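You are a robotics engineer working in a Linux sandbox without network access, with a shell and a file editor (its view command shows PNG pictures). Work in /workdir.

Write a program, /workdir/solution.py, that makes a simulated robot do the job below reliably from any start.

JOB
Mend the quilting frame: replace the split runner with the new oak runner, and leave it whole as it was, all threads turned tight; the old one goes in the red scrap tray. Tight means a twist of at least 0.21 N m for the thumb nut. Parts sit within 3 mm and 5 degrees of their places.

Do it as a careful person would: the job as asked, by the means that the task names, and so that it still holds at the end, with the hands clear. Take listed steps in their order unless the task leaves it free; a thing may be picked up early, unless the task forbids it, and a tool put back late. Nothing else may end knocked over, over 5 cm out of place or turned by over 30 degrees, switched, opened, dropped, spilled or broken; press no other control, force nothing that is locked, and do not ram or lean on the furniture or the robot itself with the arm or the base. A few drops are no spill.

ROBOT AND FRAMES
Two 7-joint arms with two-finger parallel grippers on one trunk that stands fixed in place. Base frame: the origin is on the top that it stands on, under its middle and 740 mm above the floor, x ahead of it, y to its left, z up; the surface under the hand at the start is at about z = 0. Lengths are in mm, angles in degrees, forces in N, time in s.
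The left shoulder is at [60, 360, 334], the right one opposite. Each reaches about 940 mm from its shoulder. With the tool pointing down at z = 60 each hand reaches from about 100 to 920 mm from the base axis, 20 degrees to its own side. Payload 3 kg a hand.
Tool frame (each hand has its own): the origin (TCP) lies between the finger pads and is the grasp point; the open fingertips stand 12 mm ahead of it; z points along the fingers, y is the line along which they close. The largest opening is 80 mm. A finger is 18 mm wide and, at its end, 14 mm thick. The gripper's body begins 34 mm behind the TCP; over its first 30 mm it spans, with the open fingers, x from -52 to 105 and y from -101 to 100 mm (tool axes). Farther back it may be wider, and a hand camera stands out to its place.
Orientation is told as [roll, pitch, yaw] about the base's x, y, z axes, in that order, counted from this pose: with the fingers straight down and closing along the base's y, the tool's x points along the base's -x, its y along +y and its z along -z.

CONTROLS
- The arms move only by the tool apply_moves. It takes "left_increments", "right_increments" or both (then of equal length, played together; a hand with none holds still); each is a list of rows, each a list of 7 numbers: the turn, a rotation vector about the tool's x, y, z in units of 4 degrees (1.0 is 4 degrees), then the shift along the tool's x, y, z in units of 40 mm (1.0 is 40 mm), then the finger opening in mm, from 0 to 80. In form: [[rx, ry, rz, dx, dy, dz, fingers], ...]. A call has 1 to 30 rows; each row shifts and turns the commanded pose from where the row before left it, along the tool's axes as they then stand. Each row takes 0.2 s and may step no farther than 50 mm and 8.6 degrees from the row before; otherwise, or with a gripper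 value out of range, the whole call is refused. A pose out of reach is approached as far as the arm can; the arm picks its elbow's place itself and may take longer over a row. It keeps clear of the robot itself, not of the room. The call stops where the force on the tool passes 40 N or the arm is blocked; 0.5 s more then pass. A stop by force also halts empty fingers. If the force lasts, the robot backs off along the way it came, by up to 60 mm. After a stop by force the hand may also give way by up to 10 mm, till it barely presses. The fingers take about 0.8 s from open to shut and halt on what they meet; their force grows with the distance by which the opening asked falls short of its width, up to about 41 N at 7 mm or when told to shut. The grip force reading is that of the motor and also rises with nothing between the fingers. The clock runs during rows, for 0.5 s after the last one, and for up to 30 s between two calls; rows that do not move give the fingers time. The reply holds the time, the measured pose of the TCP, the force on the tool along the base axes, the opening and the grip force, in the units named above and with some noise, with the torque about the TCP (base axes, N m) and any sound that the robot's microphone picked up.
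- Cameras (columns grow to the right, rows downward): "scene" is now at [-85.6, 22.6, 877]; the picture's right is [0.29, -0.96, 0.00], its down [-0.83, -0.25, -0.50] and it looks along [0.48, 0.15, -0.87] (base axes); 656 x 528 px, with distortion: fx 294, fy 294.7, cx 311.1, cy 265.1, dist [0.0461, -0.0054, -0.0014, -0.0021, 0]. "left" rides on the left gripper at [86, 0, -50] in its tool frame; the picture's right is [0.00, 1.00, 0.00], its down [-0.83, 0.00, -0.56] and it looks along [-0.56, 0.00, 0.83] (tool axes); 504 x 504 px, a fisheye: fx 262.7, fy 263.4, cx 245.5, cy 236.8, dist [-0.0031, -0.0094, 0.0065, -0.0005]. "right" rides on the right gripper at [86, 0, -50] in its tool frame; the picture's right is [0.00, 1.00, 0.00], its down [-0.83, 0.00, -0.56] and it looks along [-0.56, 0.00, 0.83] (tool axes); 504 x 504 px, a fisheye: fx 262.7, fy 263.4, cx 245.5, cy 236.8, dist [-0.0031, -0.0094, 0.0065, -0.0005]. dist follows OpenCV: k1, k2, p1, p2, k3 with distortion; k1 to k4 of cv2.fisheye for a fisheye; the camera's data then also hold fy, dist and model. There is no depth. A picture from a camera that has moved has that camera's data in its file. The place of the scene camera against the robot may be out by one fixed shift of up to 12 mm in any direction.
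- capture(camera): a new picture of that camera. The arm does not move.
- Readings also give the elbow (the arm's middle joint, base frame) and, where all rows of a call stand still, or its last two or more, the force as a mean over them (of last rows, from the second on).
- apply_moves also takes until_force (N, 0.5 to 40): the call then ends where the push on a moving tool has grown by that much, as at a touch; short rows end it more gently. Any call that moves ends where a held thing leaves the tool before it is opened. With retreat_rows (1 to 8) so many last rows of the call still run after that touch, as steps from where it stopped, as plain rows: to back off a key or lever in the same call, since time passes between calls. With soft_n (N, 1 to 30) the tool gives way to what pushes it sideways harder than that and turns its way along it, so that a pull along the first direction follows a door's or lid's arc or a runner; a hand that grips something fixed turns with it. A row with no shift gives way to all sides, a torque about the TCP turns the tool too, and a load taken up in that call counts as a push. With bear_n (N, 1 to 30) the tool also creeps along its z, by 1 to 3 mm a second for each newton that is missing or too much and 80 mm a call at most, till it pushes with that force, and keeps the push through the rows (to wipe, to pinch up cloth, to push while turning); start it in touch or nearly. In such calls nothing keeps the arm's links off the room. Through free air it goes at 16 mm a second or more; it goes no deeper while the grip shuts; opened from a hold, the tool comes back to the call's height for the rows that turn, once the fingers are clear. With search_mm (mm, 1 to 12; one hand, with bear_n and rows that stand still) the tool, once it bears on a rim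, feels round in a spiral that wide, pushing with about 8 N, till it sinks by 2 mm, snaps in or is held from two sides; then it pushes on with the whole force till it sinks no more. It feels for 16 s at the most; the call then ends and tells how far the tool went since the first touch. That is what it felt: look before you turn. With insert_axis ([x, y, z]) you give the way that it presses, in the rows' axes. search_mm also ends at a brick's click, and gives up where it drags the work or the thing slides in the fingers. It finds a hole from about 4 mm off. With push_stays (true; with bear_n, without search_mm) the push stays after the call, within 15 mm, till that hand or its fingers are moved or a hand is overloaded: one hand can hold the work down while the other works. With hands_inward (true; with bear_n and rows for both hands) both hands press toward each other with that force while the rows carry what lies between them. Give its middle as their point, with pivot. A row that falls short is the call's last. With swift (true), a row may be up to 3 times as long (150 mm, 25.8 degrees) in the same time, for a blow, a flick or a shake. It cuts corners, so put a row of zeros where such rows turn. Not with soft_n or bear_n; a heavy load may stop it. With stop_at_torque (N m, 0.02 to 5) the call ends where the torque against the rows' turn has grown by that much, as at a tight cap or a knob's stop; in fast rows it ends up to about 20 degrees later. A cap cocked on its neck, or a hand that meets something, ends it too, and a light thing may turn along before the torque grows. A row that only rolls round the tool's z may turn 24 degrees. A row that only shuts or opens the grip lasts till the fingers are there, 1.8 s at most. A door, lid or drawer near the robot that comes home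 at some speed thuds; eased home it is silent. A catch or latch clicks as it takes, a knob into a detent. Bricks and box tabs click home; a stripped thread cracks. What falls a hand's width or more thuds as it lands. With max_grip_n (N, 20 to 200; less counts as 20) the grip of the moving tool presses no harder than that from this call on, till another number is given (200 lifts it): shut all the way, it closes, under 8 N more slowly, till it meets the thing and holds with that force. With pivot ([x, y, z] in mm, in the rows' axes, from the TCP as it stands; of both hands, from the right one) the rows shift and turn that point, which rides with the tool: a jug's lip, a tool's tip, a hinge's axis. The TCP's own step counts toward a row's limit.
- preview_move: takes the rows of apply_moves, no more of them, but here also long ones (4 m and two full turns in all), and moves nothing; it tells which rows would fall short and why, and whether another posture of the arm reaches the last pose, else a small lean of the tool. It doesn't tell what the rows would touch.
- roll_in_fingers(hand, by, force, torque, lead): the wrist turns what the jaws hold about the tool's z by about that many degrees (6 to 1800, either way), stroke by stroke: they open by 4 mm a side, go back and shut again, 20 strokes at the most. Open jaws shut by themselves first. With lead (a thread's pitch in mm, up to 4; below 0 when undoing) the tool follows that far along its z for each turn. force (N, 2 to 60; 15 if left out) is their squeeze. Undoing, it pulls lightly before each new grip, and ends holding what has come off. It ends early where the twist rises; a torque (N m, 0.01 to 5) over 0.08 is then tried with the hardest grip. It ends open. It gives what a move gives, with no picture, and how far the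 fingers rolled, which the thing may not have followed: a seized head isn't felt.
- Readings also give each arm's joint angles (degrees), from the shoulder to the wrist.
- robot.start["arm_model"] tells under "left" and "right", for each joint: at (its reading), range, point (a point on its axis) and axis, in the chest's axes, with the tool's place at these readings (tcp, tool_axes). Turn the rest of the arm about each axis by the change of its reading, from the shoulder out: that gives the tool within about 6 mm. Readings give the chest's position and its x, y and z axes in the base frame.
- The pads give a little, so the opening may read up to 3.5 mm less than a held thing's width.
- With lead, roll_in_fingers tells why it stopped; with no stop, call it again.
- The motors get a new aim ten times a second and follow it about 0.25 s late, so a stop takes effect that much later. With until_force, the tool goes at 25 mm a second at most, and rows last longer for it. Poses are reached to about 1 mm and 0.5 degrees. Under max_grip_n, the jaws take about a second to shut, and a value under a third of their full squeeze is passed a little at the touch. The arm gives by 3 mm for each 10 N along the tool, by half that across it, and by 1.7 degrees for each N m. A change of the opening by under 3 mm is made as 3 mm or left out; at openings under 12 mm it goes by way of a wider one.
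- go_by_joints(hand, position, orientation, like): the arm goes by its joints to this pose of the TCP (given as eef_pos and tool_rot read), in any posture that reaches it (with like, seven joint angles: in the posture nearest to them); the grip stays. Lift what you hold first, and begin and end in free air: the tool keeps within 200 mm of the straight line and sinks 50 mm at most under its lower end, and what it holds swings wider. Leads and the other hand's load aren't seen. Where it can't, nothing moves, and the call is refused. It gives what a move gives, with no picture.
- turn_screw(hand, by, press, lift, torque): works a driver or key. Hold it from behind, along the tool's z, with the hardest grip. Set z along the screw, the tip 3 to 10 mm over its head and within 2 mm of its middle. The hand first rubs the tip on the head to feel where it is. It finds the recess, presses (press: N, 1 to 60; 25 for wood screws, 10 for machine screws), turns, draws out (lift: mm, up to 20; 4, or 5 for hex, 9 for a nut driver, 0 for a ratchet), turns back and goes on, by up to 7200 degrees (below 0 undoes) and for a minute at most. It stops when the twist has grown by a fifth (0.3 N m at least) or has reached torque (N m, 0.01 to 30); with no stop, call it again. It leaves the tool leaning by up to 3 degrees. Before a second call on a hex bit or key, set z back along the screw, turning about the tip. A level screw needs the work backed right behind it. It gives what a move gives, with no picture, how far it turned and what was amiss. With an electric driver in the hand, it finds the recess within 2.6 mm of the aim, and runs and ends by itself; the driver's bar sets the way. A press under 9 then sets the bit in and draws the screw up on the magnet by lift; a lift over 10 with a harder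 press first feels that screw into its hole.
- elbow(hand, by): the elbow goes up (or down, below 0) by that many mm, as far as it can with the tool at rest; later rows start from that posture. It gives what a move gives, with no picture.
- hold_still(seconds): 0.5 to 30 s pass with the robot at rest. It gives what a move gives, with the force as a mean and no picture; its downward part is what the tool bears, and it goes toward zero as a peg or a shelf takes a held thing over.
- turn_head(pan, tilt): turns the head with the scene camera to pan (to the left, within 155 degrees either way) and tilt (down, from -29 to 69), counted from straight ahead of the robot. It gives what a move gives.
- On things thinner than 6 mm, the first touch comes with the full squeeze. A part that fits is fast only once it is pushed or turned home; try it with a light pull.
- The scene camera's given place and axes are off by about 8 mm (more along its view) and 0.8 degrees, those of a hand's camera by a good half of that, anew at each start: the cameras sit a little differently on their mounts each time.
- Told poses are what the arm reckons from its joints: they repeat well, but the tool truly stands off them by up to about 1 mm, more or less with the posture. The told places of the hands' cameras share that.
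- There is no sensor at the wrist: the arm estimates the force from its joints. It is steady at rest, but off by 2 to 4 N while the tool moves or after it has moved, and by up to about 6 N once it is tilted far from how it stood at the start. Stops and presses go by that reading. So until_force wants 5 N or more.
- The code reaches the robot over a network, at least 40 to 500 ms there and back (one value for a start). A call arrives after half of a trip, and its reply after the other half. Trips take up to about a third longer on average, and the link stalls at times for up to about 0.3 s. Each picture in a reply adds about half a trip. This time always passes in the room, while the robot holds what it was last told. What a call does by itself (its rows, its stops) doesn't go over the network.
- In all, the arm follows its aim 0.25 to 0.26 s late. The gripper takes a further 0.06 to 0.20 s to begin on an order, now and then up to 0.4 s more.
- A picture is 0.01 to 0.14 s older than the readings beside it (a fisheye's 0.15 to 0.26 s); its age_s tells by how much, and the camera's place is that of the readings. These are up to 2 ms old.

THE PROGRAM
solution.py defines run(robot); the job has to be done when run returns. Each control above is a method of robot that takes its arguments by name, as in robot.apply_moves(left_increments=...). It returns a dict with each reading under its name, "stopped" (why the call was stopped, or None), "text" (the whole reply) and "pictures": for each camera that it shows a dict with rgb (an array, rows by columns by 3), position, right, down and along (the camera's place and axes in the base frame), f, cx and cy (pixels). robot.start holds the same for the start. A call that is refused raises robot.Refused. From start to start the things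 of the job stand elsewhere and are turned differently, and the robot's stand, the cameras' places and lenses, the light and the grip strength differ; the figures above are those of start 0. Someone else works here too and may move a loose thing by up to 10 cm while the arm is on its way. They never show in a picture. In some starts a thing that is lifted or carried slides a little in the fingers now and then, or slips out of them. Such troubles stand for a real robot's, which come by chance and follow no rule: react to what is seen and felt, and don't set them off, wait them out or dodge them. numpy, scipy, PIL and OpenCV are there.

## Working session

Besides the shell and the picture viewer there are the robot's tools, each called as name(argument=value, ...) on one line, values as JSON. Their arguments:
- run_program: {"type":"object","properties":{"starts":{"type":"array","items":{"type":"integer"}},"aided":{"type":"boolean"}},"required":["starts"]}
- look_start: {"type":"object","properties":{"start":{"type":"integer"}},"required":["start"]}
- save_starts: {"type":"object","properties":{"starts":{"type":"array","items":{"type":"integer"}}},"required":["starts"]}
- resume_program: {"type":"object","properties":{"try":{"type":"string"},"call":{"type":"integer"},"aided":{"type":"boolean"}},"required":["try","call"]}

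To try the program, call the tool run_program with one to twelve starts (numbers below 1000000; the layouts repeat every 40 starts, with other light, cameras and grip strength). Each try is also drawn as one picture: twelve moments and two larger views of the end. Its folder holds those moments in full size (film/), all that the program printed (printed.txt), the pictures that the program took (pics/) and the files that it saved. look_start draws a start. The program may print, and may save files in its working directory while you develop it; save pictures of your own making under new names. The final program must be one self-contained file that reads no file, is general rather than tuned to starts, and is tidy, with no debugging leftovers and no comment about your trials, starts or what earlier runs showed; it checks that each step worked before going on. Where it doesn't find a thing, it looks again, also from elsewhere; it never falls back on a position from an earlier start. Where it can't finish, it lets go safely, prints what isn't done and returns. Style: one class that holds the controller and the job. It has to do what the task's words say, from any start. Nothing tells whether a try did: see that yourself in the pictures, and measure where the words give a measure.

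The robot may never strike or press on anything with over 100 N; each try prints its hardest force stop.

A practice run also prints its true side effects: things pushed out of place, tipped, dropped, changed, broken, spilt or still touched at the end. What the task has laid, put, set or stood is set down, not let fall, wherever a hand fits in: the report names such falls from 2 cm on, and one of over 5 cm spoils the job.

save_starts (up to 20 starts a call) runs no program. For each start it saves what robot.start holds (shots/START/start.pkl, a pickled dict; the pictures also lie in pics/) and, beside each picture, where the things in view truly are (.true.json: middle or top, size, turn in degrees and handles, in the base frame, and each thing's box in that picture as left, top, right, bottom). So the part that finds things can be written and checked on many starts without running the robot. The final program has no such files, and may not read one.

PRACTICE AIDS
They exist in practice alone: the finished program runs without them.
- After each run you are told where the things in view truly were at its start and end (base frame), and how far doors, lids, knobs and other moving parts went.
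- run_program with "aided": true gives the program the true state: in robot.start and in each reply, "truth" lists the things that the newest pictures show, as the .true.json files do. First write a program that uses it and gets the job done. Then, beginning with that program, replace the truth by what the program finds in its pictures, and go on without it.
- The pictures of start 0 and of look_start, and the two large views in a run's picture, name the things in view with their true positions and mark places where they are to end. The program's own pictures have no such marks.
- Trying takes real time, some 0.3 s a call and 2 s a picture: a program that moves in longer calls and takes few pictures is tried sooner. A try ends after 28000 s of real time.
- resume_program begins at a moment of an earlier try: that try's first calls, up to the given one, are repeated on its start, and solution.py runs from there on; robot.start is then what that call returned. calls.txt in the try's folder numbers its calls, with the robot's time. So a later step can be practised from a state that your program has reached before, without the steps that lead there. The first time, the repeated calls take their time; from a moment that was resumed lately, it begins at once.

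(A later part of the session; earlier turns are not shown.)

View /workdir/dev/out.png

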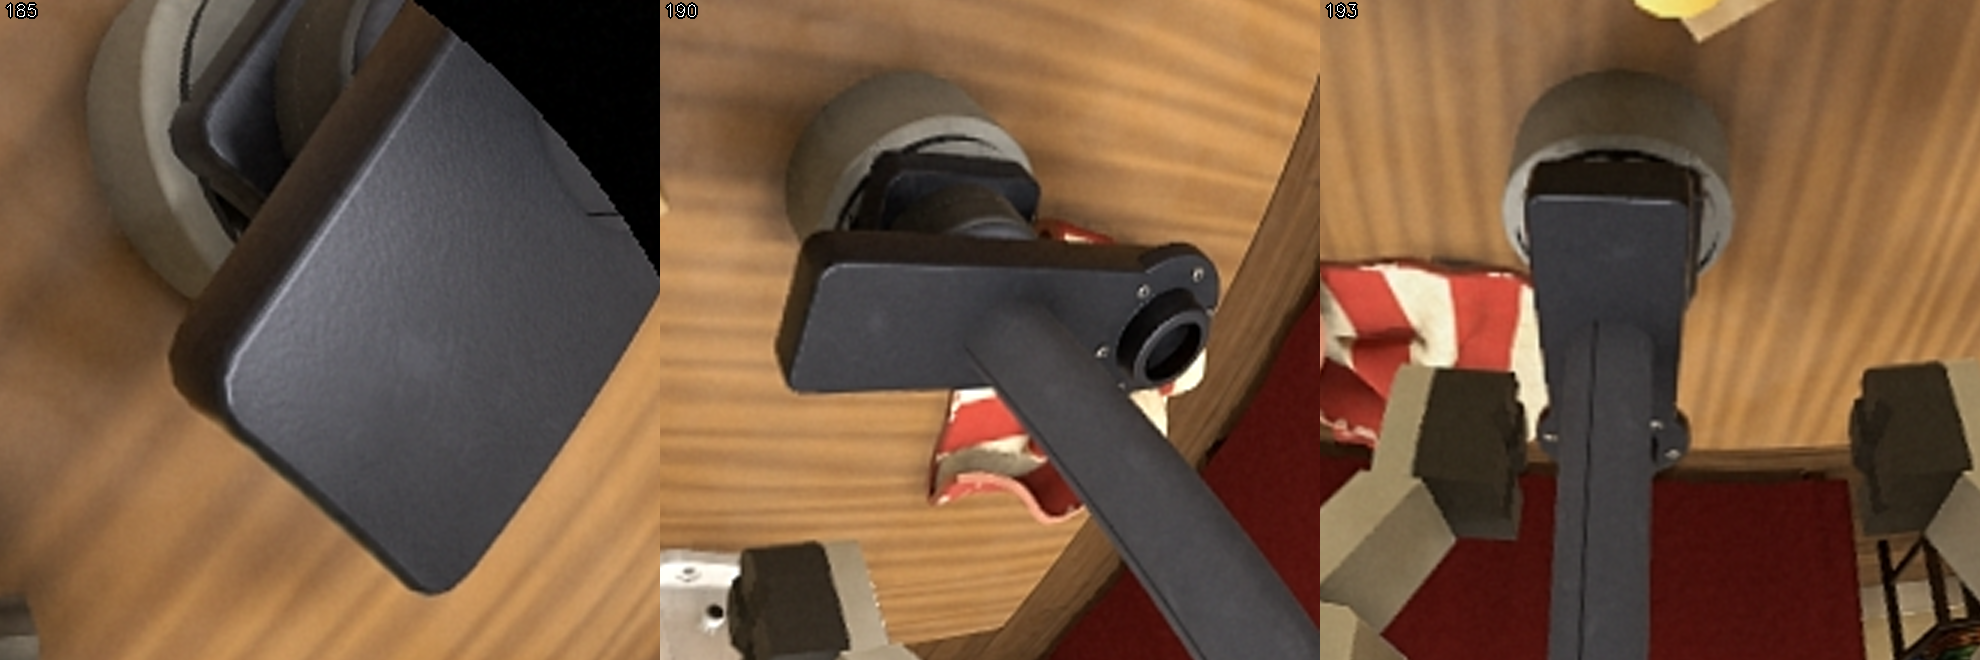

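```bash
cd /workdir/dev; cat build.sh; wc -l src/*; cat src/a_vision.py
```

```text
#!/bin/bash
cd /workdir/dev
if [ "$1" = final ]; then cat src/a_vision.py src/b_job.py > ../solution.py; else cat src/a_vision.py src/b_job.py src/c_debug.py > ../solution.py; fi
python3 -m py_compile ../solution.py && rm -rf ../__pycache__ && wc -l ../solution.py
  361 src/a_vision.py
  931 src/b_job.py
   63 src/c_debug.py
 1355 total
"""Mends the quilting frame: exchanges its split runner for the new oak one.

Lengths are in mm and angles in degrees. A pose is a 4 x 4 matrix. A part's origin is the middle
of its underside, with x along its length. A hand's origin is the TCP, with z up the wrist, y along
the closing line of the fingers and the camera on the side of -x.
"""
from itertools import product
from types import SimpleNamespace

import cv2
import numpy as np
from scipy.spatial.transform import Rotation

SIDES = (1, -1)
STUD_X, STUD_Y = 125.0, 78.0
FOOT_TOP, RUNNER_TOP, STRETCHER_TOP, STUD_TOP = 50.0, 68.0, 82.0, 96.0


# ---------------------------------------------------------------- poses

def pose(x=0.0, y=0.0, z=0.0, yaw=0.0, pitch=0.0, roll=0.0):
    matrix = np.eye(4)
    matrix[:3, :3] = Rotation.from_euler('xyz', [roll, pitch, yaw], degrees=True).as_matrix()
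    matrix[:3, 3] = x, y, z
    return matrix


def nudge(change):
    """The pose of a shift and a rotation vector, given as six numbers."""
    matrix = np.eye(4)
    matrix[:3, :3] = cv2.Rodrigues(np.radians(np.asarray(change[3:6], float)))[0]
    matrix[:3, 3] = change[:3]
    return matrix


def difference(first, second):
    """The six numbers of the nudge that takes the first pose to the second."""
    step = np.linalg.inv(first) @ second
    return np.r_[step[:3, 3], Rotation.from_matrix(step[:3, :3]).as_rotvec(degrees=True)]


def carry(matrix, points):
    return np.asarray(points, float) @ matrix[:3, :3].T + matrix[:3, 3]


def heading(matrix):
    return np.degrees(np.arctan2(matrix[1, 0], matrix[0, 0]))


def wrap(angle, period=360.0):
    return (angle + period / 2) % period - period / 2


def unit(vectors):
    return vectors / (np.linalg.norm(vectors, axis=-1, keepdims=True) + 1e-9)


# ---------------------------------------------------------------- shapes
# An edge sample is a row: point (0:3), tangent (3:6), direction across the edge (6:9), whether
# that side is known to be the brighter one (9), distance to the next like edge (10), weight (11).

def line(start, end, across, bright=0, grain=14.0, weight=1.0):
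    start, end = np.array(start, float), np.array(end, float)
    count = max(3, int(np.linalg.norm(end - start) / 5))
    points = start + np.outer((np.arange(count) + 0.5) / count, end - start)
    return np.c_[points, np.tile([*unit(end - start), *across, bright, grain, weight], (count, 1))]


def ring(x, y, z, radius, bright=0, weight=1.0, count=14):
    angle = np.arange(count) * 2 * np.pi / count
    out = np.c_[np.cos(angle), np.sin(angle), np.zeros(count)]
    return np.c_[[x, y, z] + radius * out, np.cross([0, 0, 1], out), out,
                 np.tile([bright, 2 * radius, weight], (count, 1))]


def rectangle(half_x, half_y, z, x=0.0, **style):
    sides = [line([x - half_x, s * half_y, z], [x + half_x, s * half_y, z], [0, -s, 0], **style) for s in SIDES]
    ends = [line([x + s * half_x, -half_y, z], [x + s * half_x, half_y, z], [-s, 0, 0], **style) for s in SIDES]
    return np.vstack(sides + ends)


def solid(half_x, half_y, bottom, top, x=0.0, y=0.0, round_=False):
    """An upright box or cylinder."""
    return SimpleNamespace(middle=np.array([x, y, (bottom + top) / 2]), round=round_,
                           half=np.array([half_x, half_y, (top - bottom) / 2]))


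def shape(edges, solids):
    return SimpleNamespace(edges=np.vstack(edges), solids=solids, half=solids[0].half, height=2 * solids[0].half[2])


def runner_shape(whole):
    edges = [rectangle(150, 15, 18, weight=0.4), rectangle(150, 15, 0, weight=0.2),
             rectangle(100, 10, 18.2, bright=1, grain=10.0)]
    edges += [ring(s * STUD_X, 0, 18, 4.8, bright=1) for s in SIDES]
    edges += [line([-98, s * (6 + t), 18.2], [98, s * (6 + t), 18.2], [0, s * t, 0], 1, 2.0, 0.4)
              for s in SIDES for t in SIDES]
    if whole:
        edges += [ring(30.67 * k, 0, 18.2, 1.7, bright=1, weight=0.6, count=8) for k in range(-3, 4)]
    return shape(edges, [solid(150, 15, 0, 18)])


def stand_shape():
    edges = [line([-107, s * 14.7, 28], [107, s * 14.7, 28], [0, s, 0], weight=0.5) for s in SIDES]
    solids = [solid(107, 14.7, 10, 28)]
    for s in SIDES:
        edges.append(rectangle(17.5, 112, 0, s * STUD_X, weight=0.3))
        edges += [line([s * x, -96, FOOT_TOP], [s * x, 96, FOOT_TOP], [1, 0, 0], weight=0.5) for x in (107.5, 142.5)]
        solids += [solid(17.5, 96, 0, FOOT_TOP, s * STUD_X), solid(17.5, 112, 0, 36, s * STUD_X)]
        for t in SIDES:
            edges.append(ring(s * STUD_X, t * STUD_Y, STUD_TOP - 0.5, 3.5, weight=1.5, count=10))
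            solids.append(solid(4, 4, FOOT_TOP, STUD_TOP - 1, s * STUD_X, t * STUD_Y, True))
    return shape(edges, solids)


STAND = stand_shape()
RUNNER = runner_shape(True)
SPLIT_RUNNER = runner_shape(False)
STRETCHER = shape([rectangle(112, 14, 14, bright=1), rectangle(112, 14, 0, weight=0.3)]
                  + [ring(x, 0, 14, 4.7, bright=1, weight=1.5) for x in (-78, -26, 26, 78)], [solid(112, 14, 0, 14)])
NUT = shape([ring(0, 0, 16, 13.7, count=24), ring(0, 0, 16, 4.3, bright=1)], [solid(13.7, 13.7, 0, 16, round_=True)])
TRAY = shape([rectangle(172.5, 45, 22), rectangle(172.5, 45, 0, weight=0.5)], [solid(172.5, 45, 0, 22)])


def hand_solids(opening):
    """What of a hand stands in its own camera's view."""
    solids = [solid(44, 105, 33, 100, 8)]
    for s in SIDES:
        solids += [solid(12, 12, -14, 14, 0, s * (opening / 2 + 10)), solid(14, 24, 8, 40, 0, s * (opening / 2 + 26))]
    return solids


# ---------------------------------------------------------------- pictures

def project(view, points, camera=None):
    camera = view.camera if camera is None else camera
    x, y, z = np.moveaxis((points - camera[:3, 3]) @ camera[:3, :3], -1, 0)
    lens = view.lens
    k = lens['dist']
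    if lens['model'] == 'fisheye':
        radius = np.hypot(x, y) + 1e-9
        angle = np.arctan2(radius, z)
        scale = angle * np.polyval([k[3], k[2], k[1], k[0], 1], angle ** 2) / radius
        u, v = x * scale, y * scale
    else:
        a, b = x / np.maximum(z, 1.0), y / np.maximum(z, 1.0)
        r2 = np.minimum(a * a + b * b, 3.0)
        scale = np.polyval([k[4], k[1], k[0], 1], r2)
        u = a * scale + 2 * k[2] * a * b + k[3] * (r2 + 2 * a * a)
        v = b * scale + 2 * k[3] * a * b + k[2] * (r2 + 2 * b * b)
    return np.stack([lens['f'] * u + lens['cx'], lens['fy'] * v + lens['cy']], -1)


def view_of(picture, correction):
    told = np.eye(4)
    told[:3] = np.c_[picture['right'], picture['down'], picture['along'], picture['position']]
    image = cv2.GaussianBlur(picture['rgb'].astype(np.float32), (0, 0), 0.6)
    usable = np.zeros(image.shape[:2], np.uint8)
    usable[3:-3, 3:-3] = 1
    if picture['model'] == 'fisheye':
        v, u = np.indices(usable.shape)
        usable[np.hypot(u - picture['cx'], v - picture['cy']) > 1.08 * picture['f']] = 0
    return SimpleNamespace(lens=picture, image=image, usable=usable, told=told, camera=told @ nudge(correction),
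                           blocks=[])


def sample(image, pixels, mode=cv2.INTER_LINEAR):
    return cv2.remap(image, pixels.astype(np.float32), None, mode)


def hidden(eye, points, matrix, solids, margin):
    """Which points have one of the solids between them and the eye."""
    inverse = np.linalg.inv(matrix)
    local = carry(inverse, points)
    ray = carry(inverse, eye) - local
    ray[np.abs(ray) < 1e-6] = 1e-6
    blocked = np.zeros(len(points), bool)
    for body in solids:
        start, half = local - body.middle, body.half + margin
        first, second = (-half - start) / ray, (half - start) / ray
        enter = np.minimum(first, second).max(1).clip(0)
        leave = np.maximum(first, second).min(1).clip(None, 1)
        hit = enter < leave
        if body.round:
            nearest = np.clip(-(start * ray)[:, :2].sum(1) / (ray[:, :2] ** 2).sum(1), enter, leave)
            hit &= np.linalg.norm((start + nearest[:, None] * ray)[:, :2], axis=1) < half[0]
        blocked |= hit
    return blocked


def outline(form, eye):
    """A shape's edges, with the flanks of its cylinders as seen from the eye."""
    edges = [form.edges]
    for body in form.solids:
        if body.round:
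            side = unit(np.cross(eye - body.middle, [0, 0, 1]))
            reach = [0, 0, body.half[2] - 1]
            for s in SIDES:
                flank = body.middle + s * body.half[0] * side
                edges += [line(flank - reach, flank + reach, s * side, 0, 2 * body.half[0], 1.5)]
    return np.vstack(edges)


def moved(matrix, edges):
    return np.c_[carry(matrix, edges[:, :3]), edges[:, 3:6] @ matrix[:3, :3].T,
                 edges[:, 6:9] @ matrix[:3, :3].T, edges[:, 9:]]


def seen_edges(view, model, where):
    """The edges of a model, a list of (shape, pose), that the view can show; in the model's axes."""
    eye = view.camera[:3, 3]
    placed = [(form, where @ seat) for form, seat in model]
    found = []
    for index, (form, matrix) in enumerate(placed):
        edges = outline(form, carry(np.linalg.inv(matrix), eye))
        points = carry(matrix, edges[:, :3])
        blocked = sample(view.usable, project(view, points)[None], cv2.INTER_NEAREST)[0] == 0
        for other, (other_form, other_matrix) in enumerate(placed):
            blocked |= hidden(eye, points, other_matrix, other_form.solids, -0.3 if other == index else 0.8)
        for solids, other_matrix in view.blocks:
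            blocked |= hidden(eye, points, other_matrix, solids, 0.8)
        found.append(moved(model[index][1], edges[~blocked]))
    return np.vstack(found)


def match(view, model, where, reach):
    """Looks across each edge, up to reach away, for where the picture has it."""
    edges = seen_edges(view, model, where)
    world = moved(where, edges)
    pixels = project(view, world[:, :3])
    tangent = unit(project(view, world[:, :3] + 0.2 * world[:, 3:6]) - pixels)
    normal = tangent[:, ::-1] * [1, -1]
    across = ((project(view, world[:, :3] + 0.2 * world[:, 6:9]) - pixels) * normal).sum(1) / 0.2
    normal *= np.sign(across)[:, None]
    scale = view.lens['f'] / np.linalg.norm(world[:, :3] - view.camera[:3, 3], axis=1)
    window = np.clip(reach * scale, 1.5, 14.0)
    keep = np.abs(across) * edges[:, 10] > np.maximum(2.2, 1.2 * window)
    edges, pixels, tangent, normal, window = (a[keep] for a in (edges, pixels, tangent, normal, window))
    found = SimpleNamespace(view=view, points=edges[:, :3], normal=normal, pixels=pixels, window=window,
                            due=edges[:, 11], weight=edges[:, 11])
    if not keep.any():
        return found
    steps = np.arange(-2 * int(window.max() + 2), 2 * int(window.max() + 2) + 1) / 2
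    track = pixels[:, None] + steps[:, None] * normal[:, None]
    spread = np.clip(edges[:, 10] * scale[keep] / 12, 0.3, 1.5)[:, None, None] * tangent[:, None]
    profile = sum(sample(view.image, track + k * spread, cv2.INTER_CUBIC) for k in (-1, 0, 1)) / 3
    slope, steps = profile[:, 2:] - profile[:, :-2], steps[1:-1]
    strength = np.where(edges[:, 9:10] > 0, slope.mean(2).clip(0), np.sqrt((slope ** 2).mean(2)))
    peak = (strength[:, 1:-1] >= strength[:, :-2]) & (strength[:, 1:-1] > strength[:, 2:])
    contrast = strength / (profile[:, 1:-1].mean(2).clip(0) + 25)
    nearness = (1 - (steps[1:-1] / (window[:, None] + 0.75)) ** 2).clip(0)
    merit = peak * np.sqrt(contrast[:, 1:-1]) * nearness
    rows, best = np.arange(len(edges)), merit.argmax(1) + 1
    before, at, after = (strength[rows, best + k] for k in (-1, 0, 1))
    offset = steps[best] + 0.25 * np.clip((after - before) / (2 * at - before - after + 1e-6), -1, 1)
    found.pixels = pixels + offset[:, None] * normal
    found.weight = edges[:, 11] * (merit.max(1) > 0) * np.clip((contrast[rows, best] - 0.015) / 0.06, 0, 1)
    return found


def solve(matches, where, prior, spread, correction=None):
    """Robust least squares for the pose that the matches show, and for the camera's correction if given."""
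    def misfit(values):
        matrix = where @ nudge(values)
        cameras = [m.view.camera if correction is None else m.view.told @ nudge(values[6:]) for m in matches]
        return np.concatenate([((project(m.view, carry(matrix, m.points), camera) - m.pixels) * m.normal).sum(1)
                               for m, camera in zip(matches, cameras)])

    weight, due, window = (np.concatenate([getattr(m, key) for m in matches]) for key in ('weight', 'due', 'window'))
    values = np.zeros(6) if correction is None else np.r_[np.zeros(6), correction]
    bias = np.r_[difference(prior, where), np.zeros(len(values) - 6)]
    stiffness = 1 / np.r_[spread, [6, 6, 6, 1, 1, 1]][:len(values)] ** 2
    errors = misfit(values)
    jacobian = np.array([(misfit(values + 0.01 * e) - errors) / 0.01 for e in np.eye(len(values))]).T
    for tolerance in (2.0, 1.0, 0.5, 0.3, 0.2, 0.2):
        trust = weight / (1 + (errors / (tolerance * window)) ** 2)
        normal_matrix = (jacobian.T * trust) @ jacobian + np.diag(stiffness)
        values = values - np.linalg.solve(normal_matrix, jacobian.T @ (trust * errors) + stiffness * (bias + values))
        errors = misfit(values)
    agreeing = (weight / (1 + (errors / 0.9) ** 4)).sum()
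    return SimpleNamespace(pose=where @ nudge(values), correction=values[6:], score=agreeing / (due.sum() + 3),
                           support=agreeing, doubt=np.sqrt(np.diag(np.linalg.inv(normal_matrix))))


def fit(views, model, start, spread, reaches=(4, 4, 2, 2, 1, 1), prior=None):
    """Draws a model's pose onto the edges in the views; spread is how far each of its six numbers may go."""
    result = SimpleNamespace(pose=start)
    for reach in reaches:
        matches = [match(view, model, result.pose, reach) for view in views]
        result = solve(matches, result.pose, start if prior is None else prior, spread)
    return result


def plan_view(view, middle, half, cell, z):
    """The picture as seen from straight above at height z, rows along y and columns along x; and where it is known."""
    axis = np.arange(-half, half + 1) * cell
    points = np.stack([*np.meshgrid(middle[0] + axis, middle[1] + axis), np.full((len(axis),) * 2, float(z))], -1)
    pixels = project(view, points)
    known = sample(view.usable, pixels, cv2.INTER_NEAREST) > 0
    for solids, matrix in view.blocks:
        coarse = points[::4, ::4]
        blocked = hidden(view.camera[:3, 3], coarse.reshape(-1, 3), matrix, solids, 1.0).reshape(coarse.shape[:2])
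        known &= ~np.kron(blocked, np.ones((4, 4), bool))[:len(axis), :len(axis)]
    scale = view.lens['f'] / np.linalg.norm(view.camera[:3, 3] - [*middle[:2], z])
    image = cv2.GaussianBlur(view.image, (0, 0), max(0.1, 0.4 * cell * scale - 0.3))
    return sample(image, pixels), known


def edge_channels(image, known):
    """Per cell, the way in which it gets brighter, and the doubled angle of its colour edge."""
    level = np.log(cv2.GaussianBlur(image, (0, 0), 0.7) + 25)
    dx, dy = cv2.Sobel(level, cv2.CV_32F, 1, 0) / 8, cv2.Sobel(level, cv2.CV_32F, 0, 1) / 8
    bright = np.dstack([dx.mean(2), dy.mean(2)])
    bright /= np.sqrt((bright ** 2).sum(2, keepdims=True) + 0.07 ** 2)
    doubled = np.dstack([(dx * dx - dy * dy).mean(2), (2 * dx * dy).mean(2)])
    doubled /= (dx * dx + dy * dy).mean(2, keepdims=True) + 0.05 ** 2
    return np.dstack([bright, doubled]) * known[..., None]


def search(view, model, middle, radius, yaws, cell, count=3):
    """The likeliest level poses of a model within radius of middle, at middle's height."""
    overhead = []
    for form, seat in model:
        edges = moved(seat, form.edges)
        edges = edges[(edges[:, 10] >= 1.5 * cell) & (edges[:, 11] >= 0.4)]
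        for other_form, other_seat in model:
            edges = edges[~hidden(np.array([0, 0, 1e5]), edges[:, :3], other_seat, other_form.solids, -0.3)]
        overhead.append(edges)
    edges = np.vstack(overhead)
    border, half = int(np.linalg.norm(edges[:, :2], axis=1).max() / cell + 2), int(radius / cell)
    levels, level_of = np.unique(edges[:, 2].round(), return_inverse=True)
    channels = [edge_channels(*plan_view(view, middle, half + border, cell, middle[2] + z)) for z in levels]
    size = cv2.getOptimalDFTSize(2 * (half + border) + 1)
    padding = ((0, size - len(channels[0])),) * 2
    spectra = {(level, k): cv2.dft(np.pad(channels[level][..., k].astype(np.float32), padding))
               for level in range(len(levels)) for k in range(4)}
    best = np.full((2 * half + 1,) * 2, -np.inf)
    best_yaw = np.zeros_like(best)
    for yaw in yaws:
        turned = moved(pose(yaw=yaw), edges)
        column, row = (np.round(turned[:, :2] / cell).astype(int) + border).T
        nx, ny, signed = turned[:, 6], turned[:, 7], turned[:, 9]
        wanted = np.c_[nx * signed, ny * signed, (nx * nx - ny * ny) * (1 - signed), 2 * nx * ny * (1 - signed)]
        total = np.zeros((size, size), np.float32)
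        for (level, k), spectrum in spectra.items():
            amount = wanted[:, k] * turned[:, 11] * (level_of == level)
            if amount.any():
                kernel = np.zeros((size, size), np.float32)
                np.add.at(kernel, (row, column), amount)
                total += cv2.mulSpectrums(spectrum, cv2.dft(kernel), 0, conjB=True)
        score = cv2.idft(total, flags=cv2.DFT_REAL_OUTPUT | cv2.DFT_SCALE)[:len(best), :len(best)]
        best_yaw[score > best] = yaw
        best = np.maximum(best, score)
    found = []
    rows, columns = np.indices(best.shape)
    for _ in range(count):
        row, column = np.unravel_index(best.argmax(), best.shape)
        found.append(pose(middle[0] + (column - half) * cell, middle[1] + (row - half) * cell, middle[2],
                          best_yaw[row, column]))
        best[np.hypot(rows - row, columns - column) * cell < 15] = -np.inf
    return found
```

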